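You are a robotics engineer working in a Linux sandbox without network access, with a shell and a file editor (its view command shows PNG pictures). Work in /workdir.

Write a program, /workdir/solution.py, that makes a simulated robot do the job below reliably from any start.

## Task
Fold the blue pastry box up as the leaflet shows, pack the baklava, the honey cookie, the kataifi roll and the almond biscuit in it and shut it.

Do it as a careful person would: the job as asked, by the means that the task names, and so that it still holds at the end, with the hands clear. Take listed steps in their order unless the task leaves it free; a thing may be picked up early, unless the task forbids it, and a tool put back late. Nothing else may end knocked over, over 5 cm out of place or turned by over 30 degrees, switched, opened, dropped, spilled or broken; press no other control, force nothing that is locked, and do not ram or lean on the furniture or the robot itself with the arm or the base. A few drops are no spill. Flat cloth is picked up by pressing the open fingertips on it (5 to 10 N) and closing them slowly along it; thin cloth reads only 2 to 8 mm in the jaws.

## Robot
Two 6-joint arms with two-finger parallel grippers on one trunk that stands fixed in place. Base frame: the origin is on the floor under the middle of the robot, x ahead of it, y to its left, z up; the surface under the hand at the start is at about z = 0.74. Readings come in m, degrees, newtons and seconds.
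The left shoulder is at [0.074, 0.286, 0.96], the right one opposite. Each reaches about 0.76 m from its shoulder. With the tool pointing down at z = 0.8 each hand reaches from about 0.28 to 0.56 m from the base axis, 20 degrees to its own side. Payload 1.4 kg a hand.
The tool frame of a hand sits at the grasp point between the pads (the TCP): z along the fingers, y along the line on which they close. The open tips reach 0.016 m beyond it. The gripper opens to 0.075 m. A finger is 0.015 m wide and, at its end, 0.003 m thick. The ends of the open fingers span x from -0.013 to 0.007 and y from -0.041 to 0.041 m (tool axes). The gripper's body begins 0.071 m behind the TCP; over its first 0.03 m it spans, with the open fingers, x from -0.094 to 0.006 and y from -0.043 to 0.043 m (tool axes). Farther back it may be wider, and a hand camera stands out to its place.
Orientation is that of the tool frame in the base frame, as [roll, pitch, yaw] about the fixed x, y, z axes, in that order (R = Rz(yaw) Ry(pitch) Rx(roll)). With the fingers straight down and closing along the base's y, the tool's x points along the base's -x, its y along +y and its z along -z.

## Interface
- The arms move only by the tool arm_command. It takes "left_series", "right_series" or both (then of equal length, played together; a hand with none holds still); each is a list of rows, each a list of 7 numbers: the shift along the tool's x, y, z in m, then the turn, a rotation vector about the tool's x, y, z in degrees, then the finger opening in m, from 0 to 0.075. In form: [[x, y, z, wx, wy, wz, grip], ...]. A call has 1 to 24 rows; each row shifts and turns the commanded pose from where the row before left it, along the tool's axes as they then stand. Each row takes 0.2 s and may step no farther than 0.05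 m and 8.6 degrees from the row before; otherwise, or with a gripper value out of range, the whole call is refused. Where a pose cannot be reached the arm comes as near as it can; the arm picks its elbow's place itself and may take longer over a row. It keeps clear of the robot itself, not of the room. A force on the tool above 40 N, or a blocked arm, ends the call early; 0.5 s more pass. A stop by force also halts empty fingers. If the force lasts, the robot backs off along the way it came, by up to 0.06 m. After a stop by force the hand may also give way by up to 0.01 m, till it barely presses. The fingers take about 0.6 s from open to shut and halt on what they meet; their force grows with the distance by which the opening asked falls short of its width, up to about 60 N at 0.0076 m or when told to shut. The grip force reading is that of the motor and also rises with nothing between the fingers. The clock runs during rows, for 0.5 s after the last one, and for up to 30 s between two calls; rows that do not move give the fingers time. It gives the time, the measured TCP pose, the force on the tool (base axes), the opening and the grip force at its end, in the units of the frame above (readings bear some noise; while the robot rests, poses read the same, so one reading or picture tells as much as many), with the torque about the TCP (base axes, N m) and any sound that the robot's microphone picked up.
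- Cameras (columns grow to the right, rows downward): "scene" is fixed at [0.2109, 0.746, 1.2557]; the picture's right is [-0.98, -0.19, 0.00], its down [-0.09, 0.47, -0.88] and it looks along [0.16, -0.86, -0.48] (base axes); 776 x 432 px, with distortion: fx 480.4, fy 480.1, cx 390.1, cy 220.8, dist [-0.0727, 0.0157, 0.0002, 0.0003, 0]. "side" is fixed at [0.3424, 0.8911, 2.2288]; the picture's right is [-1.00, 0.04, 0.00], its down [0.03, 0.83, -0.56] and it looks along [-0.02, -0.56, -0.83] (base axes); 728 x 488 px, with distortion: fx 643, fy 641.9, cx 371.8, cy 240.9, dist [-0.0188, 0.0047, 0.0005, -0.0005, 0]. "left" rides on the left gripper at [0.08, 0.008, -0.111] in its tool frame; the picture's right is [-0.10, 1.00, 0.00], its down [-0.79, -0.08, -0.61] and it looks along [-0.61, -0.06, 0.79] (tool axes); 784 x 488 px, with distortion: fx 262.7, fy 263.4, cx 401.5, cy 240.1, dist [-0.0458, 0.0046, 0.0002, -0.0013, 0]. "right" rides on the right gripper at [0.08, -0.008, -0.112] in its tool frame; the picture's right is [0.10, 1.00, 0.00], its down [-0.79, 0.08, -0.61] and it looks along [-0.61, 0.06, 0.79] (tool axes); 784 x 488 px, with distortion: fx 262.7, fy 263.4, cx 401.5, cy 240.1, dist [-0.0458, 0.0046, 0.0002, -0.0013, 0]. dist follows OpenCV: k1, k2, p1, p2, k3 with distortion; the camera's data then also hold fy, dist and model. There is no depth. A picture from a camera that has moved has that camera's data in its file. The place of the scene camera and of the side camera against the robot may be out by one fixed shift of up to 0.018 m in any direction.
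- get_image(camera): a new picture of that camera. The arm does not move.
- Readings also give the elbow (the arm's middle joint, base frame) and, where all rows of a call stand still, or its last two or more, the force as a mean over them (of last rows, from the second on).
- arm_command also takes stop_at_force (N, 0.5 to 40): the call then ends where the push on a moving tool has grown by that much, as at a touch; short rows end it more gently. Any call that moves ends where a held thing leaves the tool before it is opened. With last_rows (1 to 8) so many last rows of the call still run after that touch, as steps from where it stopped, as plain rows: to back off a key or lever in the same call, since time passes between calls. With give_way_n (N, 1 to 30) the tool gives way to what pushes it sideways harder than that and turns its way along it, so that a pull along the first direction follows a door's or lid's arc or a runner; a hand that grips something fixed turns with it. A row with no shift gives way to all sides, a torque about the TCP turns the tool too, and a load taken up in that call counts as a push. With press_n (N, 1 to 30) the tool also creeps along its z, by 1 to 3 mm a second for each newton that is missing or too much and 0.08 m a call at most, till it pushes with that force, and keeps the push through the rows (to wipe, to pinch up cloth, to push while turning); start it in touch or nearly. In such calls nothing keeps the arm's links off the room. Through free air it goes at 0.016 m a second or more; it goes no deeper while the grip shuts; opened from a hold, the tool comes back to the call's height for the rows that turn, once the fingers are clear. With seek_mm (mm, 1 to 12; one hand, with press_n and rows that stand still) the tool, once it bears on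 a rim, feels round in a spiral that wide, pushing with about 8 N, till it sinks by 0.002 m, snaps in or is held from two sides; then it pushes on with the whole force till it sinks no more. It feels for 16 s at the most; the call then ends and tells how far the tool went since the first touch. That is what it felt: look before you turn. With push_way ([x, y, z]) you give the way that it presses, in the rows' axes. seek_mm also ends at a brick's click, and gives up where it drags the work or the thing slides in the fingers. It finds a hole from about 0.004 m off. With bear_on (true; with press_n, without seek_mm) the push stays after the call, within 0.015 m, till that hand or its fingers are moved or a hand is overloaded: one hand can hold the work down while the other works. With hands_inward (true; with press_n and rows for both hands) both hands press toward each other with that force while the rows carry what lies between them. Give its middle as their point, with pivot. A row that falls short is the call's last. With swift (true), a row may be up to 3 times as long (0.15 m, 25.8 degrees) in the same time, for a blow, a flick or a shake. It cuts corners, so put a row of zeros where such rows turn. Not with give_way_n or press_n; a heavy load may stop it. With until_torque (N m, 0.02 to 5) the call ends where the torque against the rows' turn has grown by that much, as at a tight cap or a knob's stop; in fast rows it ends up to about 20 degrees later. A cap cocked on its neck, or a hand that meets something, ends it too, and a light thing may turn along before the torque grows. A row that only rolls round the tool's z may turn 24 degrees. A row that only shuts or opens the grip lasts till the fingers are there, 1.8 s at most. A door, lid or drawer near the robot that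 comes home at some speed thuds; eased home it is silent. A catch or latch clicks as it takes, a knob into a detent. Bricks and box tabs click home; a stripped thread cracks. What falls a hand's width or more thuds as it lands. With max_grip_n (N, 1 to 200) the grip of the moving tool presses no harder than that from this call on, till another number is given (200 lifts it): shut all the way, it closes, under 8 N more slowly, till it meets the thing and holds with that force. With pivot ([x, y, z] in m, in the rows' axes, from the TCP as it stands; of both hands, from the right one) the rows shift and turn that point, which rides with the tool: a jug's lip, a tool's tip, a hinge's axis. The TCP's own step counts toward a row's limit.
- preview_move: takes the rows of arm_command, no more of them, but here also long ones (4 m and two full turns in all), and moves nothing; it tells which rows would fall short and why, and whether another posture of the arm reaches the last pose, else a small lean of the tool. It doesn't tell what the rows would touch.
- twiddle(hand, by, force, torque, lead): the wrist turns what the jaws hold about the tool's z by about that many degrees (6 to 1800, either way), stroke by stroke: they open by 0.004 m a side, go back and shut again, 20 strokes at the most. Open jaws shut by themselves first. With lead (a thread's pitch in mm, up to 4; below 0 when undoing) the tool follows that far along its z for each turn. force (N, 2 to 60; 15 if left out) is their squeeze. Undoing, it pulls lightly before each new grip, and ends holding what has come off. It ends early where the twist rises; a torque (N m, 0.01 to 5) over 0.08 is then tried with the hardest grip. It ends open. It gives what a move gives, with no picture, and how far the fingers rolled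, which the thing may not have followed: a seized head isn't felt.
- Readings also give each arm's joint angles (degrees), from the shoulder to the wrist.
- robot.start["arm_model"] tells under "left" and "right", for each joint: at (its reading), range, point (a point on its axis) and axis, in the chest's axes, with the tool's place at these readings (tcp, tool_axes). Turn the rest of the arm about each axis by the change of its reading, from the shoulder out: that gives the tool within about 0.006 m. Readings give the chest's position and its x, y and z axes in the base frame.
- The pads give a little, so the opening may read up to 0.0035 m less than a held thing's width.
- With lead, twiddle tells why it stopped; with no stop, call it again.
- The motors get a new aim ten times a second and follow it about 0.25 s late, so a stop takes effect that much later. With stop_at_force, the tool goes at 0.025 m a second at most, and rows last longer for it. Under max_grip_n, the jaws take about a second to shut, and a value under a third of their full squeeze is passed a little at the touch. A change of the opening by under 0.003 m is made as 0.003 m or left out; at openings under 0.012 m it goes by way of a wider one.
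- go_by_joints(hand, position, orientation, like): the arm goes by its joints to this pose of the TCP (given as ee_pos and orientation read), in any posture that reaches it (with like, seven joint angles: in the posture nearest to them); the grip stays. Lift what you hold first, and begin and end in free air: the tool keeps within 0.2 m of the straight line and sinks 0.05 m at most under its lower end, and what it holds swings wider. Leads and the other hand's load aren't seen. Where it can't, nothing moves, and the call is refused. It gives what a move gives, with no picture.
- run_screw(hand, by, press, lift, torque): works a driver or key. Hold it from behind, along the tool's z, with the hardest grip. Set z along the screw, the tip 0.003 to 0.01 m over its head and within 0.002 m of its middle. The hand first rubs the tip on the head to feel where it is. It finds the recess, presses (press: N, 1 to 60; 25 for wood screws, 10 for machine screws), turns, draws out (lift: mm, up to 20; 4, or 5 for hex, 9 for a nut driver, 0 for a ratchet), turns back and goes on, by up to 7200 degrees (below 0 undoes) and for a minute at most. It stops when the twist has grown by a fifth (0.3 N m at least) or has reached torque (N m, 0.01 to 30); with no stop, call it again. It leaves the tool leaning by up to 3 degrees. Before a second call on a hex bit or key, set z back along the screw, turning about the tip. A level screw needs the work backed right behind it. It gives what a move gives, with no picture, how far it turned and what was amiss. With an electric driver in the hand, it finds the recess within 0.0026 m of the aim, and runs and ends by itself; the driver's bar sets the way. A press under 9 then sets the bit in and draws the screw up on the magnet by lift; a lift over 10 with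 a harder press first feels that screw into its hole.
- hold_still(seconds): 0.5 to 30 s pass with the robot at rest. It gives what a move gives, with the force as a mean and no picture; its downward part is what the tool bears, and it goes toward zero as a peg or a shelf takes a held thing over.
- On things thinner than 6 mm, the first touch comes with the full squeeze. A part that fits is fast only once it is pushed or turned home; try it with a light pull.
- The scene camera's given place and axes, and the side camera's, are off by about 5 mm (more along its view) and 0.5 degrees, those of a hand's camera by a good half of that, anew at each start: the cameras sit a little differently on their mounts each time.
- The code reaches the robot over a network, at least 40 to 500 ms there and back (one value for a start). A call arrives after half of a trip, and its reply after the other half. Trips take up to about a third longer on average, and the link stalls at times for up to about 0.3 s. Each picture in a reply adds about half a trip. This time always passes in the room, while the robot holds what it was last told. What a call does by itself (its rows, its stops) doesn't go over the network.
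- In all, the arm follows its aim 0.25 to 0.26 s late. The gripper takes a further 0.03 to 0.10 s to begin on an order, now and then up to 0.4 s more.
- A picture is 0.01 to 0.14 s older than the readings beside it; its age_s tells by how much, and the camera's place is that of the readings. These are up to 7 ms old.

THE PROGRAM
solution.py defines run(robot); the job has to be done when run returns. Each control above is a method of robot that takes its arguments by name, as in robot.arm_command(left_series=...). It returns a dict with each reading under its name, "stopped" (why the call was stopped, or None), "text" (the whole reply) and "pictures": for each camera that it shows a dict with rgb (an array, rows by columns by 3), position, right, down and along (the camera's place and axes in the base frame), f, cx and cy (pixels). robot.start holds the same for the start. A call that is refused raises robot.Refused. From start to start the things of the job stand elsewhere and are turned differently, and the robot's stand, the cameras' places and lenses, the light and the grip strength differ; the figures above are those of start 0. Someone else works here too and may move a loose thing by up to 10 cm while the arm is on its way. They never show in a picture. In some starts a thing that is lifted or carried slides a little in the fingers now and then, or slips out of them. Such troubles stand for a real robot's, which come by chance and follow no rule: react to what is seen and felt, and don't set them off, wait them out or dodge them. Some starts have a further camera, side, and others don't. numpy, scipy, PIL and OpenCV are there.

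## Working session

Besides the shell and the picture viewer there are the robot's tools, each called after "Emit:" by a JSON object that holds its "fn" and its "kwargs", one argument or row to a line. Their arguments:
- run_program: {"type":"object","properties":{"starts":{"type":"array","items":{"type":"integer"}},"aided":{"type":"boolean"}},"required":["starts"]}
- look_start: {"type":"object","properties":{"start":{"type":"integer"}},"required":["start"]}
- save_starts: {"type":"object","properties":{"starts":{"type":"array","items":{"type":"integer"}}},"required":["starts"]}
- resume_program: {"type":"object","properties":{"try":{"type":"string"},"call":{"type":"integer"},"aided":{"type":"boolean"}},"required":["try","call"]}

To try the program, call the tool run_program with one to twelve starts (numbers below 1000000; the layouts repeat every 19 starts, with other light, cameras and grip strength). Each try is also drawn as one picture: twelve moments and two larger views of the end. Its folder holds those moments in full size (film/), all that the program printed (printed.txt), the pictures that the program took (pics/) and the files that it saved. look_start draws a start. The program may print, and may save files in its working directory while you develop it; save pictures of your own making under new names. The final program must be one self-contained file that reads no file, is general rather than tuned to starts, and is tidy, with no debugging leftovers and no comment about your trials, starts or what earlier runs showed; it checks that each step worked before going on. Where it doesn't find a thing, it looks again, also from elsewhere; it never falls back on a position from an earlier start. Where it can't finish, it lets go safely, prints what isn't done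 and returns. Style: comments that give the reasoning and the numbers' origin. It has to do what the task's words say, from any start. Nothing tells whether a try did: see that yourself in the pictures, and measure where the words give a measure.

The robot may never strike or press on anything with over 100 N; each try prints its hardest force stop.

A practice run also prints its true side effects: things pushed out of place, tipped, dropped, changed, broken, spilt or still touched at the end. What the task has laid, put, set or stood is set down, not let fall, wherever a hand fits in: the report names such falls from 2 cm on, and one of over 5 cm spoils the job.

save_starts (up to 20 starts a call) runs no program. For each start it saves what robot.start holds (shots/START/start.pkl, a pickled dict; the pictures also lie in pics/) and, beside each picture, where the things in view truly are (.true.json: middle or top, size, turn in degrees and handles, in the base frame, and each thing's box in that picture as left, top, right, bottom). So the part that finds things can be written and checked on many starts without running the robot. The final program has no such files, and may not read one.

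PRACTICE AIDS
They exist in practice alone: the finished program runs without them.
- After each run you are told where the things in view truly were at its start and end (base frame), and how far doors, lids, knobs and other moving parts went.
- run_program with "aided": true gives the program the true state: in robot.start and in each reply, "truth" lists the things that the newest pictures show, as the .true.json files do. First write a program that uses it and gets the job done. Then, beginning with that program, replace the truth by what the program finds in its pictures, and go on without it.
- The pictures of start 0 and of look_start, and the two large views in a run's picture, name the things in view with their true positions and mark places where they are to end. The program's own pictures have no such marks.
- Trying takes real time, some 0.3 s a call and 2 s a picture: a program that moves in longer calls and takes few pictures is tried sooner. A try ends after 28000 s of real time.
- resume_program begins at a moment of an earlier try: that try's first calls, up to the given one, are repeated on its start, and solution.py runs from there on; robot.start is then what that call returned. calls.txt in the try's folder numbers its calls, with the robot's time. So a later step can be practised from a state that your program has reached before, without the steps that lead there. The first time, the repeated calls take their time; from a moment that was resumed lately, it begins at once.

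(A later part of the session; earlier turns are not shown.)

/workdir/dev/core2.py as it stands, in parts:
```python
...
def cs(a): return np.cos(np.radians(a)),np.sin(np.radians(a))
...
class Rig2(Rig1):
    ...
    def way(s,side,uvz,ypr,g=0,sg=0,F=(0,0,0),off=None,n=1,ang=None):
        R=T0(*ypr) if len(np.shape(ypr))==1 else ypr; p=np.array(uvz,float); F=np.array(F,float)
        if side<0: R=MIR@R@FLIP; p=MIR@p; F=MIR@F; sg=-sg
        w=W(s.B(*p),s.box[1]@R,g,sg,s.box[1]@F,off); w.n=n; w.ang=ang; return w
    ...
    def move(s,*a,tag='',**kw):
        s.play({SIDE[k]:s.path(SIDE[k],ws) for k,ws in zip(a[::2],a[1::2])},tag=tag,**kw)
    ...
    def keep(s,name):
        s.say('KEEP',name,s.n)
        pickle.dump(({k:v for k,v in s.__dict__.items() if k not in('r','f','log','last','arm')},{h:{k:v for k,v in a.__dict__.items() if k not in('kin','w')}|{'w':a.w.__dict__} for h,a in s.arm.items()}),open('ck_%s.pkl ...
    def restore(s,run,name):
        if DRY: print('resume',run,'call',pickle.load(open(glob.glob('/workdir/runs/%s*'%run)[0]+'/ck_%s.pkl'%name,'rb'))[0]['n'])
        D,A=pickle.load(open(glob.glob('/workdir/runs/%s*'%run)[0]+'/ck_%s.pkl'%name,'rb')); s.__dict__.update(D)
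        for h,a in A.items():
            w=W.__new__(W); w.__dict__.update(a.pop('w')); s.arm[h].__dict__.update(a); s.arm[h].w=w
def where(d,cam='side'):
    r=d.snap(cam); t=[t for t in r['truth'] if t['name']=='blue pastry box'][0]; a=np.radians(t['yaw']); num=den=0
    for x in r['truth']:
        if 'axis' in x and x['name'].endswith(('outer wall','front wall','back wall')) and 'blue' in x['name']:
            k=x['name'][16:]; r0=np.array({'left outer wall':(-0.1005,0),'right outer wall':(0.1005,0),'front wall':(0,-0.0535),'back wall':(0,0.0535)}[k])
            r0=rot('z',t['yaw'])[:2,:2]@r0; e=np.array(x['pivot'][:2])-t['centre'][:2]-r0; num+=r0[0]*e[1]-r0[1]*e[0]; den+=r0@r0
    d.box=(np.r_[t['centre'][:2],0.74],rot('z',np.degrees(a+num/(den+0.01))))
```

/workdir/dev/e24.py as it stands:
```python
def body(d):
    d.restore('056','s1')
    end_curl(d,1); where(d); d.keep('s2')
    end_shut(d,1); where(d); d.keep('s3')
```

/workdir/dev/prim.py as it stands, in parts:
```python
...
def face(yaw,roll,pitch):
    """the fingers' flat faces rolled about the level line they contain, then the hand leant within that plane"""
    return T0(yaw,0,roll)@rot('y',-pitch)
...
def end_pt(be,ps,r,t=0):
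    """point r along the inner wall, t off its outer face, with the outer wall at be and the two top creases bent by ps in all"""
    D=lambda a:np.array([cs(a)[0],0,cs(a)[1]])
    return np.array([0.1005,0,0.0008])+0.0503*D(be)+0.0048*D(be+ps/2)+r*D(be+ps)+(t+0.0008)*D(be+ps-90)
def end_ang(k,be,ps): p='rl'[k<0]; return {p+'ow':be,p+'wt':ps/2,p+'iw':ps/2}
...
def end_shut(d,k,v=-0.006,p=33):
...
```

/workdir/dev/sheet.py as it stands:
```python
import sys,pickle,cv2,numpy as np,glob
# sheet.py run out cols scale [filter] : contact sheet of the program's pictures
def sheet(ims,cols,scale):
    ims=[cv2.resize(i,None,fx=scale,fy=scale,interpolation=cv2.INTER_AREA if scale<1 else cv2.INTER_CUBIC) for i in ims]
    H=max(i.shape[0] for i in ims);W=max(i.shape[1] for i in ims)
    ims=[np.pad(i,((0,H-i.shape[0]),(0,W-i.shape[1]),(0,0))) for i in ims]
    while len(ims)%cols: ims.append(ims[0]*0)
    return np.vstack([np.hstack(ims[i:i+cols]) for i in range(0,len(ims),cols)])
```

```bash
cd /workdir/dev && cat prim.py e24.py run2.py mk2.sh dry2.py
```

```text
def hold(d,k,u,v,N=13,ypr=(90,40,0),g=0,top=0.03):
    H=lambda z,F=0,n=1: d.way(k,(u,v,z),ypr,g,0,(0,0,-F),n=n)
    return [H(top),H(0.010),H(0.002,n=2),H(0.002,N)]
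def unhold(d,k,up=0.03): return [d.here(k),d.here(k,(0,0,up))]
class Flap:
    """a flap seen along its hinge: o the hinge point, out the flat flap's direction, yaw the hand's, sg the outer finger"""
    def __init__(s,d,k,o,out,length,g=0.04):
        s.d,s.k,s.o,s.out,s.L,s.g=d,k,np.array([*o,0.0008]),np.array([*out,0.]),length,g
        s.yaw,s.sg=(0,-1) if out[0] else (90,1)
    def at(s,a,r,roll,pitch=5,fr=0,fn=0,g=None,n=1,dz=0,ang=None):
        c,sn=cs(a); e=s.out*c+[0,0,sn]
        return s.d.way(s.k,s.o+r*e+[0,0,dz],(s.yaw,pitch,-s.sg*roll),s.g if g is None else g,s.sg,-fr*e-[0,0,fn],n=n,ang=ang)
    def plant(s,pitch=5):
        P=lambda z,fn=0,n=1: s.at(0,s.L+0.003,5,pitch,0,fn,n=n,dz=z-0.0008)
        return [P(0.025),P(0.007),P(0,n=2),P(0,4)]
    def pick(s,pitch=5,push=6,bite=5):
        r=s.L-0.002; P=lambda a,fr,fn=0,n=1: s.at(a,r,5,pitch,fr,fn,n=n,dz=-0.0008)
        return [P(0,push,3,4),P(0,bite,1.5),P(0,bite),P(6,bite),P(16,bite),P(26,bite),P(34,bite),P(38,1)]
    def under(s,pitch=5,roll=30,top=50):
        L=s.L
        return [s.at(36,L+0.008,8,pitch),s.at(20,L+0.013,20,pitch),s.at(3,L+0.01,roll,pitch),s.at(2,L+0.002,roll,pitch),s.at(3,L-0.005,roll,pitch)]+[s.at(a,L-0.009,roll,pitch,1) for a in steps(-2,top,11)]
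def ear_way(d,k,sv,th,ph,pitch,g,a=0.030,b=0.022,sg=-1,F=(0,0,0),n=1):
    c,s=cs(th); nn=np.array([0,sv*c,s]); m=np.array([0,-sv*s,c]); c,s=cs(ph); e=np.array([c,0,0])+s*m; o=np.array([s,0,0])-c*m
    c,s=cs(th-sv*pitch); z=-e*c-nn*s; R=np.array([np.cross(-o,z),-o,z]).T
    pre=('r' if k>0 else 'l')+('be' if sv>0 else 'fe')
    return d.way(k,np.array([0.0983,sv*0.0535,0.0008])+b*nn+a*e+0.0008*o*(-sg),R,g,sg,F,off=(-0.002,0,0.007),n=n,ang={'bw' if sv>0 else 'fw':th,pre:ph})
def back_wall_0(d):
    f=Flap(d,1,(0.0983,0.078),(1,0),0.049)
    d.move(-1,[d.way(-1,(0.12,0.0,0.12),(90,40,0))]+hold(d,-1,0.05,-0.002),1,[d.way(1,(0.16,0.073,0.1),(0,5,5),0.04,-1)]+f.plant(),tag='plant')
    d.move(1,f.pick()+f.under(top=58),tag='under')
def back_wall_1(d,t0=0,t1=50,rest=24,G=0.0006,b=0.028,a=0.026,p0=-6,ph=60):
    def E(th,ph=ph,g=G,n=1,**k): return ear_way(d,1,1,th,ph,p0+th-t0,g,**{'a':a,'b':b}|k,n=n)
    d.move(1,[E(t0,g=0.04),E(t0,g=0.012,n=3),E(t0,n=2)],tag='pinch')
    d.move(1,[E(th) for th in steps(t0,t1,8)],tag='raise'); d.snap('scene'); d.wait(2)
    d.move(1,[E(th) for th in steps(t1,rest,8)]+[E(rest,45,0.04,n=3)],tag='ease'); d.ang.update(bw=rest,rbe=30)
def wall_pt(sv,th,u,b,t=0):
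    """point on a long wall at angle th: b up the wall, t off its mid-plane to the inside"""
    c,s=cs(th); return np.array([u,sv*(0.0535+b*c-t*s),0.0008+b*s+t*c])
def face(yaw,roll,pitch):
    """the fingers' flat faces rolled about the level line they contain, then the hand leant within that plane"""
    return T0(yaw,0,roll)@rot('y',-pitch)
def seesaw(d,th=41,tilt=16,u=0.058):
    P=lambda a,t=0.001,n=1: d.way(-1,wall_pt(1,a,0.05,0.04,t),(90,38,-8),n=n)
    Fr=lambda v,z,n=1,F=0: d.way(1,(u,v,z),face(90,-45,35),0.075,1,F=(0,F,F),n=n)
    d.move(-1,unhold(d,-1,0.04)+[P(th,0.025),P(th,0.006)],1,[d.way(1,(0.15,0.0,0.10),(45,25,10),0.05),d.way(1,(0.10,-0.10,0.07),(90,25,-20),0.075,1),Fr(-0.112,0.03),Fr(-0.112,0.004)],tag='over')
    d.move(-1,[P(a) for a in steps(th,th-tilt,4)],tag='tilt')
    d.move(1,[Fr(-0.078,0.003,4)],tag='in')
    d.move(-1,[P(a) for a in steps(th-tilt,th+4,7)]+[P(th,0.012),d.way(-1,(0.055,0.015,0.02),(90,35,0))],tag='down')
    d.move(-1,[d.way(-1,(0.055,0.015,0.002),(90,35,0),n=4),d.way(-1,(0.055,0.015,0.002),(90,35,0),F=(0,0,-20))],1,[d.here(1,n=2),Fr(-0.078,0.003,4,0.8)],tag='hold'); d.snap('scene')
def front_over(d,u=0.058,peak=153,hold=6,k=0.075):
    def P(a,f=1,r=None):
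        r=r or np.interp(a,[0,45,100],[0.025,0.032,0.036]); th=max(a,24+0.47*a); c,s=cs(max(a,45))
        F=f*(0.02+k*np.radians(th))/max(r,np.interp(a,[35,50],[0.048,0.03]))
        return d.way(1,wall_pt(-1,a,u,r,-0.001),face(90,np.interp(a,[50,100,170],[-45,-25,-15]),35),np.interp(a,[90,150],[0.075,0.03]),1,F=np.array([0,s,c])*F,ang={'fw':th})
    where(d); d.move(1,[P(a) for a in steps(8,120,9)],tag='up'); where(d)
    d.move(1,[P(a) for a in steps(120,peak,8)],tag='over'); d.wait(hold); d.show('right')
    d.move(1,[P(a,max(0,a-100)/(peak-100)) for a in steps(peak,65,14)],tag='back')
def front_ear(d,k,hold=4,a=0.037,z=0.010,p0=-55,peak=173):
    def P(ph,f=1,dz=0,n=1):
        c,s=cs(ph); o=np.array([s,-c,0]); p=np.array([0.0983+a*c+np.interp(ph,[-55,0],[0.018,0]),-0.0535+a*s,z+dz])+o*np.interp(ph,[0,90,180],[0.005,0.004,0.005])
        ypr=[np.interp(ph,[-55,0,30,60,90,120,150,175],x) for x in((45,15,0,-10,0,15,25,30),(28,31,33,28,15,2,-5,-10),(5,25,28,30,30,30,30,30))]
        return d.way(k,p,ypr,F=-o*f*(0.2+max(ph,0)/100),n=n,ang={'rl'[k<0]+'fe':max(ph,0)})
    d.move(k,[P(p0,0,0.06),P(p0,0)]+[P(ph) for ph in steps(p0,45,13)],tag='ear')
    d.move(k,[P(ph) for ph in steps(45,110,13)],tag='ear')
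    d.move(k,[P(ph) for ph in steps(110,peak,13)],tag='ear'); d.wait(hold); d.show(SIDE[k])
    d.move(k,[P(ph,max(0,ph-100)/75) for ph in steps(peak,75,15)]+[P(75,0,0.065)],tag='back'); d.ang['rl'[k<0]+'fe']=95
def back_ear(d,k,th=37,p0=30,hold=4,peak=174,g=0.04):
    def P(ph,f=1,a=None,t=None,b=None,dz=0,n=1):
        a=a or 0.037; b=b or np.interp(ph,[0,60],[0.027,0.012]); t=np.interp(ph,[0,60,100],[0.009,0.004,0.002]) if t is None else t
        c,s=cs(th); w=np.array([0,c,s]); m=np.array([0,-s,c]); c,s=cs(ph); e=np.array([c,0,0])+s*m; o=np.array([s,0,0])-c*m
        p=np.array([0.0983,0.0535,0.0008])+b*w+a*e+t*o+[0,0,dz]; p[2]=max(p[2],0.003)
        return d.way(k,p,(0,20,np.interp(ph,[60,120],[30,15])),g,-1,F=-o*f*(0.2+ph/100),n=n,ang={'rl'[k<0]+'be':max(ph,p0)})
    d.move(k,[P(p0,0,0.062,dz=0.05),P(p0-5,0,0.062,dz=0.008),P(p0-5,0,0.06,n=2),P(p0-5,0,0.04,n=3)]+[P(ph) for ph in steps(p0-5,90,12)],tag='ear')
    d.move(k,[P(ph) for ph in steps(90,peak,12)],tag='ear'); d.wait(hold); d.show(SIDE[k])
    d.move(k,[P(ph,max(0,ph-100)/75) for ph in steps(peak,70,15)]+[P(70,0,dz=0.05)],tag='back'); d.ang['rl'[k<0]+'be']=95
def swap(d,k):
    """hand k takes over holding the floor, the other lets go"""
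    d.move(k,[d.way(k,(0.10,0.0,0.09),(90,33,0))]+hold(d,k,0.06,0.004,13,(90,35,0),top=0.07),tag='hold')
    d.move(-k,unhold(d,-k,0.07)+[d.way(-k,(0.11,-0.05,0.10),(70,30,-10))],tag='swap')
def straddle(d,k,g=0.045,v=0.011,N=12,top=None):
    S=lambda z,F=0,n=1: d.way(k,(0.0983,v,z),(0,40,0),g,0,(0,0,-F),n=n)
    return [S(0.075),S(0.01),S(0.002,n=2),S(0.002,N)] if top is None else [S(0.002,N,n=top)]
def raise_back(d,k,t0,t1,p0,G=0.0006,a=0.022,b=0.028,top=0.04):
    def E(th,g=G,n=1,up=0): return ear_way(d,k,1,th,90,p0+th-t0,g,a=a,b=b,sg=0,n=n)
    w=E(t0,0.04); d.move(k,[w.but(p=w.p+[0,0,top]),E(t0,0.04,2),E(t0,0.012,3),E(t0,n=2)],tag='pinch')
    d.move(k,[E(th) for th in steps(t0,t1,7)],tag='raise')
    return E
def nudge(d,k,to=96,u=0.06):
    P=lambda a,dz=0,F=0,n=1: d.way(k,wall_pt(-1,a,u,0.04,-0.004)+[0,0,dz],(90,30,-20),F=(0,F,0),n=n)
    d.move(k,[P(55,0.05),P(55),P(to,0,0.5,5),P(to,0,0.5)],tag='nudge'); d.move(k,[P(70,n=2),P(70,0.05)],tag='off')
def end_pt(be,ps,r,t=0):
    """point r along the inner wall, t off its outer face, with the outer wall at be and the two top creases bent by ps in all"""
    D=lambda a:np.array([cs(a)[0],0,cs(a)[1]])
    return np.array([0.1005,0,0.0008])+0.0503*D(be)+0.0048*D(be+ps/2)+r*D(be+ps)+(t+0.0008)*D(be+ps-90)
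def end_ang(k,be,ps): p='rl'[k<0]; return {p+'ow':be,p+'wt':ps/2,p+'iw':ps/2}
def end_curl(d,k,v=-0.012):
    f=Flap(d,k,(0.1556,v),(1,0),0.0485)
    d.move(k,[d.way(k,(0.207,v,0.09),(0,10,5),0.04,-1)]+f.plant(8),tag='plant')
    def L(a,F,r=0.0465,t=0):
        c,s=cs(a*0.6); return d.way(k,end_pt(a*0.3,a*0.7,r,t)+[0,v,0],(0,np.interp(a,[10,60],[8,22]),5),0.04,-1,F=(-F*c,0,-F*s),ang=end_ang(k,a*0.3,a*0.7))
    d.move(k,f.pick(8)[:3]+[L(a,5) for a in(4,12,20,28)],tag='pick')
    d.move(k,[L(a,F) for a,F in((37,4),(46,3.5),(55,3),(64,2),(70,1))],tag='pick')
    def P(be,ps,r=0.036,t=0.002,f=1):
        a=be+ps; c,s=cs(a+90); return d.way(k,end_pt(be,ps,r,t)+[0,v,0],(0,np.interp(a,[0,80],[20,30]),30),0.04,-1,F=np.array([c,0,s])*a/150*f,ang=end_ang(k,be,ps))
    d.move(k,[d.way(k,(0.205,v,0.052),(0,20,15),0.04,-1),d.way(k,(0.21,v,0.02),(0,20,28),0.04,-1),d.way(k,(0.20,v,0.008),(0,20,30),0.04,-1)],tag='under')
    d.move(k,[P(a*0.4,a*0.6) for a in steps(5,90,13)],tag='curl')
    d.move(k,[P(a*0.42,a*0.58) for a in steps(90,160,13)],tag='curl'); d.wait(1)
    d.move(k,[P(a*0.42,a*0.58,f=0) for a in steps(160,60,25)],tag='ease')
def end_shut(d,k,v=-0.006,p=33):
    def S(be,ps,r,roll,F=1.5,t=0.003,n=1):
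        I=end_pt(be,ps,r,t); c,s=cs(be); nn=np.array([s,0,-c]); c,s=cs(roll); y=np.array([c,0,-s])
        g=(0.0012-(I-[0.1005,0,0.0008])@nn)/(y@nn)
        return d.way(k,I+[0,v,0],face(0,roll,p),max(g,0.02) if ps<130 else g,1,F=(-F,0,-F*(60<ps<140)),n=n,ang=end_ang(k,be,ps))
    d.move(k,[S(40,40,0.03,40,0,0.02),S(45,45,0.03,42,0),S(60,58,0.03,42,0.5),S(75,70,0.03,42,1),S(87,82,0.031,40,n=2)],tag='stand')
    d.move(k,[S(90,98,0.032,29),S(90,115,0.034,15),S(90,135,0.035,3,t=0.002)],tag='over')
    d.move(k,[S(90,155,0.034,0,t=0.001,F=0.5),S(90,170,0.033,0,t=0,F=0)],tag='over')
    d.move(k,[d.way(k,(0.0981,v,0.018),(0,p,0),0.003,n=3)],tag='click'); d.ang.update(end_ang(k,90,180))
def body(d):
    d.restore('056','s1')
    end_curl(d,1); where(d); d.keep('s2')
    end_shut(d,1); where(d); d.keep('s3')
def run(robot):
    d=Rig2(robot); d.calibrated(pickle.load(open('/workdir/dev/par18.pkl','rb')))
    d.box=(np.array([0.408,-0.043,0.74]),rot('z',-97)); d.ang={}
    try: body(d)
    except RuntimeError as e: print(e)
    finally: d.save()
#!/bin/bash
cd /workdir/dev; cat kin.py core0.py core1.py core2.py run2.py prim.py "$@" | grep -v -E '^from (kin|core0|core1|core2|vis0|vis1|model|rig|geo) import' > ../solution.py; python3 -m py_compile ../solution.py
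"""dry run of ../solution.py on a robot that follows its commands exactly"""
import sys,os,json,importlib.util
from geo import *
class Fake:
    def __init__(s,n):
        s.start=pickle.load(open('/workdir/shots/%d/start.pkl'%n,'rb')); s.start['truth']=json.load(open('/workdir/shots/%d/pics/000_side.true.json'%n))['things']; s.st=dict(s.start)
    def arm_command(s,**k): return s.st|{'text':'','stopped':None}
    def get_image(s,camera): return s.st|{'pictures':{}}
    def hold_still(s,seconds): TT[0]+=seconds; return s.st
TT=[0]
spec=importlib.util.spec_from_file_location('sol','/workdir/solution.py'); m=importlib.util.module_from_spec(spec); spec.loader.exec_module(m)
os.makedirs('/tmp/dry',exist_ok=True); os.chdir('/tmp/dry')
if hasattr(m,'where'): m.where=lambda d,*a:None
orig=m.Rig1.play; I=np.eye(3); Z=np.zeros(3)
SLAB=[(Cvx(cbox((-0.1,-0.45,0.7),(0.152,0.45,0.85)),'slab',0.02),Z,I)]
def dishes(box): return [(DISH[k],box[0],box[1]) for k in(0,1)]
DISH=[Cvx(cbox((k*0.225,-0.15,0),(k*0.45,0.2,0.034)),'dish',0.03) for k in(1,-1)]
SHOW=sys.argv[1].split(',') if len(sys.argv)>1 else []; IM=[]
def play(s,paths,tag='',**k):
    w={h:s.arm[h].w for h in HANDS}; n=max(map(len,paths.values())); q={h:s.arm[h].qd for h in HANDS}; TT[0]+=n*0.2+0.7
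    res={}; ang=dict(s.ang)
    def note(key,v,lim):
        if v[0]<lim: res[key]=min(res.get(key,(9,)),(*v,i))
    for i in range(n):
        for h in paths:
            w[h]=paths[h][min(i,len(paths[h])-1)]; ang.update(getattr(w[h],'ang',None) or {}); q[h]=s.arm[h].true_ik(w[h].tcp(),w[h].R,q[h])[0]
        if i%2 and i<n-1: continue
        G={h:handw(w[h])+armgeo(s.arm[h],q[h]) for h in HANDS}; note('hands',dist(*G.values()),0.03); BG=boxgeo(ang,s.box)
        for h in HANDS:
            lo=low(G[h]); note('low'+h[0],(lo[0]-0.74,lo[1]),0.012)
            if h in paths: note('slab'+h[0],dist([g for g in G[h] if g[0].name not in('cam','upper','stalk')],SLAB),0.028); note('slabcam'+h[0],dist([g for g in G[h] if g[0].name=='cam'],SLAB),0.006); note('marg'+h[0],(s.arm[h].kin.margin(q[h]).min()/1e3,),0.006)
            note('dish'+h[0],dist(G[h],dishes(s.box)),0.006)
            for b in BG: note(h[0]+':'+b[0].name,dist([g for g in G[h] if not g[0].name.endswith('_0')],[b]),0.002)
    s.ang=ang
    if tag in SHOW: IM.append(np.hstack([render([((255,160,90),BG),((90,200,90),G['left']),((120,120,230),G['right'])],s.box[1]@e,s.B(0,0,0.07),(420,340),0.5) for e in((0.3,-1,0.5),(1,0,0.05),(0,-0.01,1))]))
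    try: orig(s,paths,tag=tag,**k)
    finally:
        if any(np.linalg.norm(a.w.F)>2 for a in s.arm.values()): note('cmd',dist(*[hand(*a.cmd,a.w.g)+armgeo(a,a.kin.ik(*a.cmd,a.qd)[0]) for a in s.arm.values()]),0.035)
        if res and not getattr(m,'QUIET',0): print(tag,'(%d):'%n,*['%s %.0f %s;'%(k,v[0]*1e3,' '.join(str(x) for x in v[1:] if x!=k.split(':')[-1]).replace('finger','f')) for k,v in res.items()])
m.Rig1.play=play
m.DRY=True; m.run(Fake(18)); os.system('grep UNREACH log.txt'); print('dry run over, %.0f s'%TT[0])
if IM: cv2.imwrite('/workdir/v/a.png',np.vstack(IM))
```

```bash
cd /workdir && cat runs/057_start18/log.txt; ls runs/057_start18 runs/057_start18/film; cat dev/geo.py; cat dev/pics.py dev/zoom.py
```

```text
78 plant r [207 -14  -1] e [ 0 -2 -1] F [ 1 -1  6] w40  ~bw=90 lbe=90 lfe=90 rfe=101 rbe=90
79 pick r [192 -14  28] e [-5 -2 -2] F [4 3 1] w40  ~bw=90 riw=18 rwt=19
80 pick r [169 -15  64] e [ 1 -3 -2] F [ 1  2 -1] w40  box(0.411 -0.049 0.742 y-92 t0) ~bw=90 rwt=26 row=21
81 under r [198 -15   8] e [-2 -3  0] F [1 1 1] w40  ~bw=90 riw=5 rwt=8 row=3
82 curl r [148 -13  71] e [ 2 -1  0] F [ 2 -3  1] w40  box(0.412 -0.049 0.742 y-92 t0) ~bw=90 riw=14 rwt=21 row=42
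83 curl r [ 88 -14  65] e [ 3 -2 -2] F [ 3 -3  2] w40  box(0.412 -0.049 0.741 y-92 t0) riw=16 ~bw=90 rwt=26 row=91
85 ease r [167 -13  54] e [-3 -1 -1] F [ 0 -4  1] w40  riw=7 ~bw=90 rwt=11 row=46
86 snap side   ~bw=90
KEEP s2 86
87 stand r [68 -3 70] e [-2  3  5] F [ 2 -3  4] w44  box(0.413 -0.048 0.741 y-92 t0) riw=1 rwt=3 ~bw=91 row=90 rbe=95
88 over r [67 -7 30] e [-2 -1  0] F [ 3 -3  3] w34  rwt=13 ~bw=90 riw=8
89 over r [89 -6 30] e [ 0  0 11] F [ 0 -4 15] w13  rwt=7 ~bw=90
90 click r [99 -6 31] e [ 1  0 13] F [ 1 -5 17] w4  rwt=5 ~bw=90 riw=1 rfe=90 rbe=98
91 snap side   ~bw=90
KEEP s3 91
runs/057_start18:
calls.txt
ck_s2.pkl
ck_s3.pkl
film
film.png
log.pkl
log.txt
pics
printed.txt
solution.py

runs/057_start18/film:
00_135s.png
01_144s.png
02_144s.png
03_152s.png
04_152s.png
05_160s.png
06_160s.png
07_169s.png
08_169s.png
09_180s.png
10_180s.png
11_184s.png
from core1 import *
from scipy.spatial import ConvexHull
class Cvx:
    def __init__(s,V,name,d=0.004):
        V=np.array(V,float); h=ConvexHull(V); s.V=V; s.name=name; s.tri=h.simplices; s.eq=h.equations
        E=np.unique(np.round(h.equations,6),axis=0); s.N=E[:,:3]; s.D=E[:,3]; P=[V]
        for t in h.simplices:
            for i in range(3):
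                a,b=V[t[i]],V[t[(i+1)%3]]; n=int(np.linalg.norm(b-a)/d)
                if n>1: P.append(a+(b-a)*(np.arange(1,n)/n)[:,None])
        P=np.vstack(P); s.P=P[np.unique(np.round(P/d*2),axis=0,return_index=True)[1]]; s.c=V.mean(0); s.r=np.linalg.norm(V-s.c,axis=1).max()
    def sd(s,P): return (P@s.N.T+s.D).max(1)
def cbox(a,b): return [[x,y,z] for x in(a[0],b[0]) for y in (a[1],b[1]) for z in (a[2],b[2])]
def ccyl(a,b,r,n=10):
    a=np.array(a,float);b=np.array(b,float);d=(b-a)/np.linalg.norm(b-a);u=np.cross(d,[0.3,0.9,0.1]);u/=np.linalg.norm(u);v=np.cross(d,u)
    return [c+r*(np.cos(t)*u+np.sin(t)*v) for c in(a,b) for t in np.arange(n)*2*np.pi/n]
SEC=[(0.016,-0.003,0.006,0.0028),(0.0,-0.018,0.007,0.005),(-0.02,-0.037,0.008,0.009),(-0.04,-0.06,0.008,0.018),(-0.053,-0.093,0.008,0.024),(-0.068,-0.093,0.008,0.024)]
FING={sg:[Cvx([[x,sg*y,z] for z,x0,x1,t in SEC[i:i+2] for x in(x0,x1) for y in(0,t)],'finger%d_%d'%(sg,i),0.002 if i<2 else 0.004) for i in range(5)] for sg in(-1,1)}
BODY=[Cvx(cbox((-0.093,-0.046,-0.089),(0.008,0.046,-0.062)),'body',0.006),Cvx(ccyl((-0.044,0,-0.089),(-0.044,0,-0.215),0.031),'motor',0.01),Cvx(cbox((-0.096,-0.015,-0.11),(-0.07,0.015,-0.089)),'lump',0.008),
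      Cvx(cbox((-0.015,-0.012,-0.13),(0.08,0.012,-0.119)),'stalk',0.008),Cvx(cbox((0.07,-0.022,-0.14),(0.107,0.022,-0.103)),'cam',0.006)]
def hand(p,R,g):
    return [(c,p+R@[0,sg*g/2,0],R) for sg in(-1,1) for c in FING[sg]]+[(c,p,R) for c in BODY]
def handw(w): return hand(w.tcp(),w.R,w.g)
def armgeo(a,q):
    p,R,P,A=a.kin.fk(q,True); pt,Rt=a.true_fk(q); P=P+(pt-p); I=np.eye(3); z=np.zeros(3)
    w=pt+Rt@[-0.044,0,-0.19]
    return [(Cvx(ccyl(P[1],P[2],0.04,6),'upper',0.02),z,I),(Cvx(ccyl(P[2],P[3],0.04,6),'fore',0.02),z,I),(Cvx(ccyl(P[3],P[4],0.036,6),'l4',0.02),z,I),(Cvx(ccyl(P[4],w,0.036,6),'l5',0.02),z,I)]
def dist(A,B):
    best=(0.05,'','')
    for a,pa,Ra in A:
        for b,pb,Rb in B:
            if np.linalg.norm(pa+Ra@a.c-pb-Rb@b.c)-a.r-b.r>best[0]: continue
            d=min(b.sd((pa+a.P@Ra.T-pb)@Rb).min(),a.sd((pb+b.P@Rb.T-pa)@Ra).min())
            if d<best[0]: best=(d,a.name,b.name)
    return best
def low(A,skip='finger'): return min(((p+c.V@R.T)[:,2].min(),c.name) for c,p,R in A if not (skip and c.name.startswith(skip)))
# panels: name -> parent, hinge point, axis, polygon (flat coordinates)
def mk_panels():
    P={'floor':(None,(0,0),(1,0),[(-.1005,-.0535),(.1005,-.0535),(.1005,.0535),(-.1005,.0535)]),
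       'fw':('floor',(0,-.0535),(-1,0),[(-.0983,-.0535),(.0983,-.0535),(.0983,-.1031),(-.0983,-.1031)]),
       'bw':('floor',(0,.0535),(1,0),[(-.0983,.0535),(.0983,.0535),(.0983,.1034),(-.0983,.1034)]),
       'l':('bw',(0,.1034),(1,0),[(-.0925,.1034),(.0925,.1034),(.0925,.2079),(-.0925,.2079)]),
       'tf':('l',(0,.2079),(1,0),[(s*u,v) for s in(1,-1) for u,v in[(.088,.2079),(.0876,.2348),(.082,.2458),(.0709,.2522)]])}
    for n,s in(('r',1),('l',-1)):
        m=lambda L:[(s*u,v) for u,v in L]; ax=(0,-s)
        P[n+'ow']=('floor',(s*.1005,0),ax,m([(.1005,-.054),(.1508,-.054),(.1508,.054),(.1005,.054)]))
        P[n+'wt']=(n+'ow',(s*.1508,0),ax,m([(.1508,-.052),(.1556,-.052),(.1556,.052),(.1508,.052)]))
        P[n+'iw']=(n+'wt',(s*.1556,0),ax,m([(.1556,-.0513),(.2041,-.048),(.2041,.048),(.1556,.0513)]))
        ear=[(.0983,.0555),(.1473,.058),(.1473,.086),(.1223,.1002),(.0983,.1016)]
        P[n+'fe']=('fw',(s*.0983,0),ax,m([(u,-v) for u,v in ear])); P[n+'be']=('bw',(s*.0983,0),ax,m(ear))
        P[n+'lw']=('l',(s*.0925,0),ax,m([(.0925,.1055),(.1008,.1073),(.1115,.1148),(.1212,.1268),(.1339,.1509),(.1337,.1888),(.0925,.2034)]))
    return P
PAN=mk_panels(); PC={k:Cvx([[u,v,z] for u,v in x[3] for z in(-0.0008,0.0008)],k) for k,x in PAN.items()}
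def panel_frames(ang,box):
    F={}
    for k,(par,o,ax,_) in PAN.items():
        if par is None: F[k]=(box[0]+[0,0,0.0008],box[1]); continue
        p,R=F[par]; o=np.r_[o,0]; Rl=rodr(np.radians(ang.get(k,0))*np.r_[ax,0.]); F[k]=(p+R@(o-Rl@o),R@Rl)
    return F
def boxgeo(ang,box,only=None): return [(PC[k],p,R) for k,(p,R) in panel_frames(ang,box).items() if only is None or k in only]
def render(items,eye,at,size=(500,420),span=0.5):
    eye=np.array(eye,float); z=-eye/np.linalg.norm(eye); x=np.cross(z,[1e-3,0,1]); x/=np.linalg.norm(x); y=np.cross(z,x); C=np.array([x,y,z]); sc=size[0]/span
    im=np.full((size[1],size[0],3),255,np.uint8); Z=np.full((size[1],size[0]),9.); XX,YY=np.meshgrid(np.arange(size[0]),np.arange(size[1]))
    for col,A in items:
        for c,p,R in A:
            V=(p+c.V@R.T-at)@C.T*sc+[size[0]/2,size[1]/2,0]
            for t,e in zip(c.tri,c.eq):
                n=C@R@e[:3]
                if n[2]>-1e-3: continue
                m=np.zeros(im.shape[:2],np.uint8); cv2.fillConvexPoly(m,np.round(V[t,:2]).astype(np.int32),1); j,i=np.nonzero(m)
                d=np.clip(V[t[0],2]-((i-V[t[0],0])*n[0]+(j-V[t[0],1])*n[1])/n[2],V[t,2].min(),V[t,2].max())/sc; k=d<Z[j,i]
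                Z[j[k],i[k]]=d[k]; im[j[k],i[k]]=np.array(col)*(0.45+0.55*abs(n@[0.35,0.55,0.76]))
    return im
if __name__=='__main__':
    box=(np.array([0.408,-0.043,0.74]),rot('z',-97)); B=lambda *x:box[0]+box[1]@x; T=lambda *x:box[1]@rot('z',90)@tool(*x)
    for ul,pl,ur,pr in((-0.025,40,0.028,30),(-0.05,40,0.028,30),(-0.04,42,0.028,40),(-0.06,40,0.028,30)):
        L=handw(W(B(ul,0.02,0.005),T(-90,pl),0.055)); 
        print(ul,pl,ur,pr,[dist(L,handw(W(B(ur,v,z),T(90,pr,r),0.075,1))) for v,z,r in((-0.108,0.003,-4),(-0.05,0.04,0),(-0.016,0.004,0))],low(L))
    Rr=handw(W(B(0.028,-0.108,0.003),T(90,30,-4),0.075,1))
    it=[((255,160,90),boxgeo({'fw':30,'riw':50,'l':30,'rlw':60,'lfe':60},box)),((90,200,90),L),((120,120,230),Rr)]
    cv2.imwrite('../v/a.png',np.hstack([render(it,e,B(0,0,0.05)) for e in((-1,0.3,0.6),(0,-1,0.4),(0,0,1))]))
from sheet import *
a=sys.argv; L=pickle.load(open(sorted(glob.glob('/workdir/runs/%s*'%a[1]))[-1]+'/log.pkl','rb'))
cams=a[4].split(',') if len(a)>4 else ['left','right','scene','side']
ims=[]
for i,x in enumerate(L):
    if x[0]!="move" and x[1] in cams and 'pictures' in x[2] and x[1] in x[2]['pictures']:
        im=x[2]['pictures'][x[1]]['rgb'].copy()
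        if x[1] in('left','right'): im=im[:380,100:700].copy()
        im=(255*(im/255.)**0.7).astype(np.uint8)
        cv2.putText(im,'%d %s %s'%(i,x[1],x[0]),(5,22),0,0.7,(255,255,0),2); ims.append(im)
if len(a)>5: ims=eval('ims[%s]'%a[5])
cv2.imwrite('/workdir/v/a.png',sheet(ims,int(a[2]),float(a[3]))[...,::-1])
from sheet import *
a=sys.argv; L=pickle.load(open(sorted(glob.glob('/workdir/runs/%s*'%a[1]))[-1]+'/log.pkl','rb'))
x0,y0,x1,y1=map(int,a[4].split(',')); cams=a[5].split(',')
ims=[]
for i,x in enumerate(L):
    if x[0]!='move' and x[1] in cams:
        im=x[2]['pictures'][x[1]]['rgb'][y0:y1,x0:x1]; im=cv2.resize((255*(im/255.)**0.7).astype(np.uint8),None,fx=float(a[3]),fy=float(a[3]),interpolation=cv2.INTER_CUBIC)
        cv2.putText(im,'%d %s'%(i,x[0]),(5,18),0,0.55,(255,255,0),2); ims.append(im)
if len(a)>6: ims=eval('ims[%s]'%a[6])
cv2.imwrite('/workdir/v/a.png',sheet(ims,int(a[2]),1)[...,::-1])
```

View /workdir/start0/pics/000_scene.png

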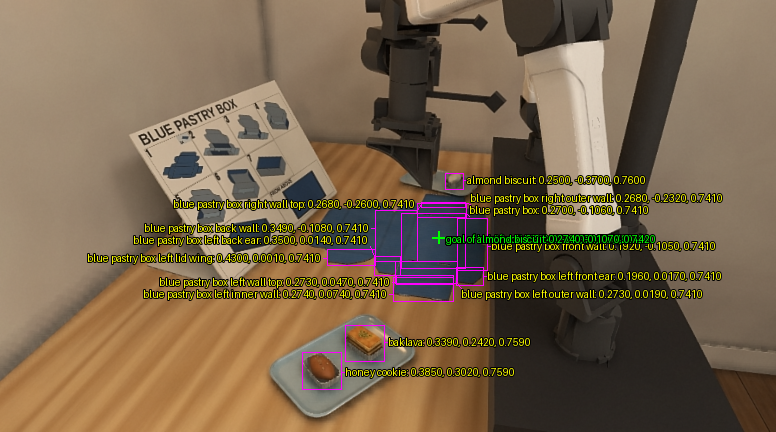

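```bash
cd /workdir/dev && python3 - <<'E'
s=open('prim.py').read()
i=s.index('def end_shut')
s=s[:i]+'''def end_shut(d,k,v=-0.006,p=33):
    def S(be,ps,r,roll,F=1.5,t=0.002,n=1,g=None):
        I=end_pt(be,ps,r,t); c,s=cs(be); nn=np.array([s,0,-c]); c,s=cs(roll); y=np.array([c,0,-s])
        g=g or (0.0012-(I-[0.1005,0,0.0008])@nn)/(y@nn); c,s=cs(be+ps+90)
        return d.way(k,I+[0,v,0],face(0,roll,p),g,1,F=(F*c*(c<0),0,F*s),n=n,ang=end_ang(k,be,ps))
    d.move(k,[d.way(k,(0.175,v,0.085),face(0,30,p),0.04,-1),d.way(k,(0.165,v,0.105),face(0,30,p),0.02,1),d.way(k,(0.185,v,0.10),face(0,35,p),0.01,1),S(46,18,0.034,38,0,0.016,g=0.01)],tag='out')
    d.move(k,[S(52,20,0.032,38,0,g=0.01),S(70,28,0.031,38,0.5,g=0.015),S(88,38,0.03,38,1,g=0.03,n=2),S(90,60,0.03,36,1.5,g=0.04,n=2),S(90,80,0.031,34,2,n=2)],tag='stand')
    d.move(k,[S(90,98,0.032,27,2),S(90,115,0.033,15,2),S(90,135,0.034,3,2)],tag='over')
    d.move(k,[S(90,155,0.034,0,t=0.001,F=0.5),S(90,170,0.033,0,t=0,F=0)],tag='over')
    d.move(k,[d.way(k,(0.0981,v,0.018),(0,p,0),0.003,n=3)],tag='click'); d.ang.update(end_ang(k,90,180))
'''
open('prim.py','w').write(s)
open('e24.py','w').write('''def body(d):
    d.restore('057','s2'); d.ang.update(row=46,rwt=11,riw=7)
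    end_shut(d,1); where(d); d.keep('s3')
''')
E
./mk2.sh e24.py && python3 dry2.py
```

```text
resume 057 call 86
out (6): l:lfe -4 f-1_1 0;
stand (8): l:lfe -4 f-1_1 0; r:riw -2 f1_1 2;
over (5): l:lfe -4 f-1_1 0; r:row 1 f-1_1 4; r:rwt 2 f-1_1 4;
over (2): l:lfe -4 f-1_1 0; r:row 0 f-1_1 0; r:rwt 1 f-1_1 0;
click (3): l:lfe -4 f-1_1 0; r:row -2 f-1_1 2; r:rwt -1 f-1_2 2; r:riw -2 f1_2 2; r:rfe -1 f1_1 2;
dry run over, 8 s
```

Emit:
{"fn": "resume_program", "kwargs": {
  "try": "057_start18",
  "call": 86,
  "aided": true
}}

```text
start 18: the program ran to its end; ended at 186 s after 6 calls; force stops 0; side effects: sweet box is still touched; sweet box left front ear is still touched; sweet box left back ear is still touched; sweet box right side is still touched; sweet box right inner is still touched; sweet box left side is still touched; picture: runs/058_start18/film.png
truly, at the start (base frame, m): blue pastry box middle [0.408, -0.043, 0.741], turned -97.0 degrees; baklava middle [0.404, 0.317, 0.759], turned -5.0 degrees; blue pastry box inside top [0.412, -0.043, 0.742], turned -97.0 degrees; honey cookie middle [0.416, 0.392, 0.759], turned -12.0 degrees; kataifi roll middle [0.54, -0.393, 0.759], turned -2.0 degrees; almond biscuit middle [0.536, -0.318, 0.759], turned 5.0 degrees; blue pastry box right front ear middle [0.316, -0.153, 0.741], turned to -0.0 degrees (shut 90.0, open 0.0); blue pastry box right outer wall middle [0.392, -0.168, 0.741], turned to 0.0 degrees (shut 90.0, open 0.0); blue pastry box front wall middle [0.331, -0.033, 0.741], turned to 0.0 degrees (shut 90.0, open 0.0); blue pastry box right wall top middle [0.388, -0.195, 0.741], turned to 0.0 degrees (shut 90.0, open 0.0); blue pastry box left front ear middle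 [0.348, 0.088, 0.741], turned to -0.0 degrees (shut 90.0, open 0.0); blue pastry box right inner wall middle [0.385, -0.221, 0.741], turned to 0.0 degrees (shut 90.0, open 0.0); blue pastry box right back ear middle [0.469, -0.173, 0.741], turned to 0.0 degrees (shut 90.0, open 0.0); blue pastry box left outer wall middle [0.424, 0.082, 0.741], turned to 0.0 degrees (shut 90.0, open 0.0); blue pastry box left wall top middle [0.428, 0.109, 0.741], turned to 0.0 degrees (shut 90.0, open 0.0); blue pastry box back wall middle [0.486, -0.053, 0.741], turned to -0.0 degrees (shut 90.0, open 0.0)
truly, at the end (base frame, m): blue pastry box middle [0.412, -0.049, 0.741], turned -92.0 degrees; baklava middle [0.404, 0.317, 0.759], turned -5.0 degrees; blue pastry box inside top [0.416, -0.049, 0.742], turned -92.0 degrees; honey cookie middle [0.416, 0.392, 0.759], turned -12.0 degrees; kataifi roll middle [0.54, -0.393, 0.759], turned -2.0 degrees; almond biscuit middle [0.536, -0.318, 0.759], turned 5.0 degrees; blue pastry box right wall top middle [0.409, -0.146, 0.791], turned to 89.9 degrees (shut 90.0, open 0.0); blue pastry box right inner wall middle [0.41, -0.138, 0.767], turned to 74.5 degrees (shut 90.0, open 0.0); blue pastry box right outer wall middle [0.409, -0.149, 0.766], turned to 90.6 degrees (shut 90.0, open 0.0); blue pastry box right front ear middle [0.378, -0.145, 0.765], turned to 93.5 degrees (shut 90.0, open 0.0); blue pastry box left back ear middle [0.446, 0.049, 0.764], turned to 89.8 degrees (shut 90.0, open 0.0); blue pastry box left outer wall middle [0.416, 0.077, 0.741], turned to 0.0 degrees (shut 90.0, open 0.0); blue pastry box left front ear middle [0.384, 0.051, 0.765], turned to 89.8 degrees (shut 90.0, open 0.0); blue pastry box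 right back ear middle [0.44, -0.146, 0.764], turned to 93.9 degrees (shut 90.0, open 0.0); blue pastry box left wall top middle [0.417, 0.105, 0.741], turned to 0.6 degrees (shut 90.0, open 0.0); blue pastry box left inner wall middle [0.418, 0.132, 0.741], turned to -0.0 degrees (shut 90.0, open 0.0)
truly, parts that move: blue pastry box right front ear turns from 90 (shut) to 0 (open) degrees: -0 at the start, -0 to 100.6 on the way, 93.5 at the end; blue pastry box right outer wall turns from 90 (shut) to 0 (open) degrees: 0 at the start, 0 to 90.6 on the way, 90.6 at the end; blue pastry box front wall turns from 90 (shut) to 0 (open) degrees: 0 at the start, 0 to 0 on the way, 0 at the end; blue pastry box right wall top turns from 90 (shut) to 0 (open) degrees: 0 at the start, -0.1 to 101.8 on the way, 89.9 at the end; blue pastry box left front ear turns from 90 (shut) to 0 (open) degrees: -0 at the start, -0 to 90 on the way, 89.8 at the end; blue pastry box right inner wall turns from 90 (shut) to 0 (open) degrees: 0 at the start, 0 to 74.5 on the way, 74.5 at the end; blue pastry box right back ear turns from 90 (shut) to 0 (open) degrees: 0 at the start, 0 to 93.9 on the way, 93.9 at the end; blue pastry box left outer wall turns from 90 (shut) to 0 (open) degrees: 0 at the start, 0 to 0.8 on the way, 0 at the end
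```

```bash
cd /workdir && cat $(ls -d runs/*|tail -1)/log.txt
```

```text
87 out r [168  -5  62] e [ 0  1 -2] F [0 0 2] w10  ~bw=91
88 stand r [68 -6 61] e [ 1  0 -2] F [ 1 -1  2] w40  rwt=54 riw=19 ~bw=91 row=90 rbe=92
89 over r [70 -7 27] e [ 0 -1 -3] F [ 3 -3  2] w32  rwt=102 riw=29 ~bw=91 rfe=94
90 over r [89 -5 23] e [0 1 4] F [ 0 -2  9] w14  rwt=98 riw=63 ~bw=91
91 click r [95 -5 23] e [-3  1  5] F [ 2 -3 10] w13  rwt=90 riw=74 ~bw=91 rbe=94
92 snap side   ~bw=90
KEEP s3 92
```

```bash
cd /workdir && python3 - <<'E'
import pickle
L=pickle.load(open('runs/058_start18/log.pkl','rb'))
for x in L:
    if x[0]=='move': print(x[2]['right_gripper_width'],x[2]['right_gripper_force'],x[2]['right_contact_force'],x[2]['right_ft_torque'])
print(L[-2][2]['text'][:1500])
E
python3 -c "
from PIL import Image
import glob
f=sorted(glob.glob('/workdir/runs/058_start18/film/*'))
print(f, Image.open(f[-1]).size)
"; ls runs/058_start18/pics
```

```text
0.0103 0.1 [-0.2, -0.2, 1.6] [-0.01, 0.03, -0.03]
0.0401 0.3 [-1.5, -1.4, 1.6] [0.03, -0.05, 0.02]
0.0315 0.2 [-2.7, -2.5, 1.9] [0.07, -0.04, -0.03]
0.0143 14.9 [-2.4, -0.1, 8.9] [0.1, 0.14, 0.0]
0.0126 31.6 [-3.0, -1.4, 9.9] [0.35, 0.07, 0.06]
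clock: 186.0
left_ee_pos: [0.4228, 0.0597, 0.7496]
left_orientation: [174.5, 36.9, 173.9]
left_contact_force: [-2.8, 0.7, 17.2]
left_ft_torque: [-0.02, -0.14, 0.02]
left_gripper_width: 0.0011
left_gripper_force: 51.5
left_joint angles: [40.0, 39.4, 0.0, 113.6, -2.1, 114.4, 29.3]
left_elbow: [0.2039, 0.1788, 1.1638]
right_ee_pos: [0.3987, -0.1449, 0.7795]
right_orientation: [177.7, 31.8, 174.7]
right_contact_force: [-3.0, -1.4, 9.9]
right_ft_torque: [0.35, 0.07, 0.06]
right_gripper_width: 0.0126
right_gripper_force: 31.6
right_joint angles: [28.0, 24.1, 0.0, 129.4, -2.0, 104.8, 28.8]
right_elbow: [0.1729, -0.2397, 1.201]
right joints allow a turn about the tool's z of: [90.0, -150.0]
chest position: [-0.0002, 0.0001, 0.96]
chest axes: [[1.0, 0.0, 0.0005], [0.0, 1.0, 0.0], [-0.0005, 0.0, 1.0]]
['/workdir/runs/058_start18/film/00_162s.png', '/workdir/runs/058_start18/film/01_162s.png', '/workdir/runs/058_start18/film/02_172s.png', '/workdir/runs/058_start18/film/03_172s.png', '/workdir/runs/058_start18/film/04_172s.png', '/workdir/runs/058_start18/film/05_172s.png', '/workdir/runs/058_start18/film/06_181s.png', '/workdir/runs/058_start18/film/07_181s.png', '/workdir/runs/058_start18/film/08_181s.png', '/workdir/runs/058_start18/film/09_181s.png', '/workdir/runs/058_start18/film/10_186s.png', '/workdir/runs/058_start18/film/11_186s.png'] (640, 400)
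125_side.json
125_side.png
132_side.json
132_side.png
```

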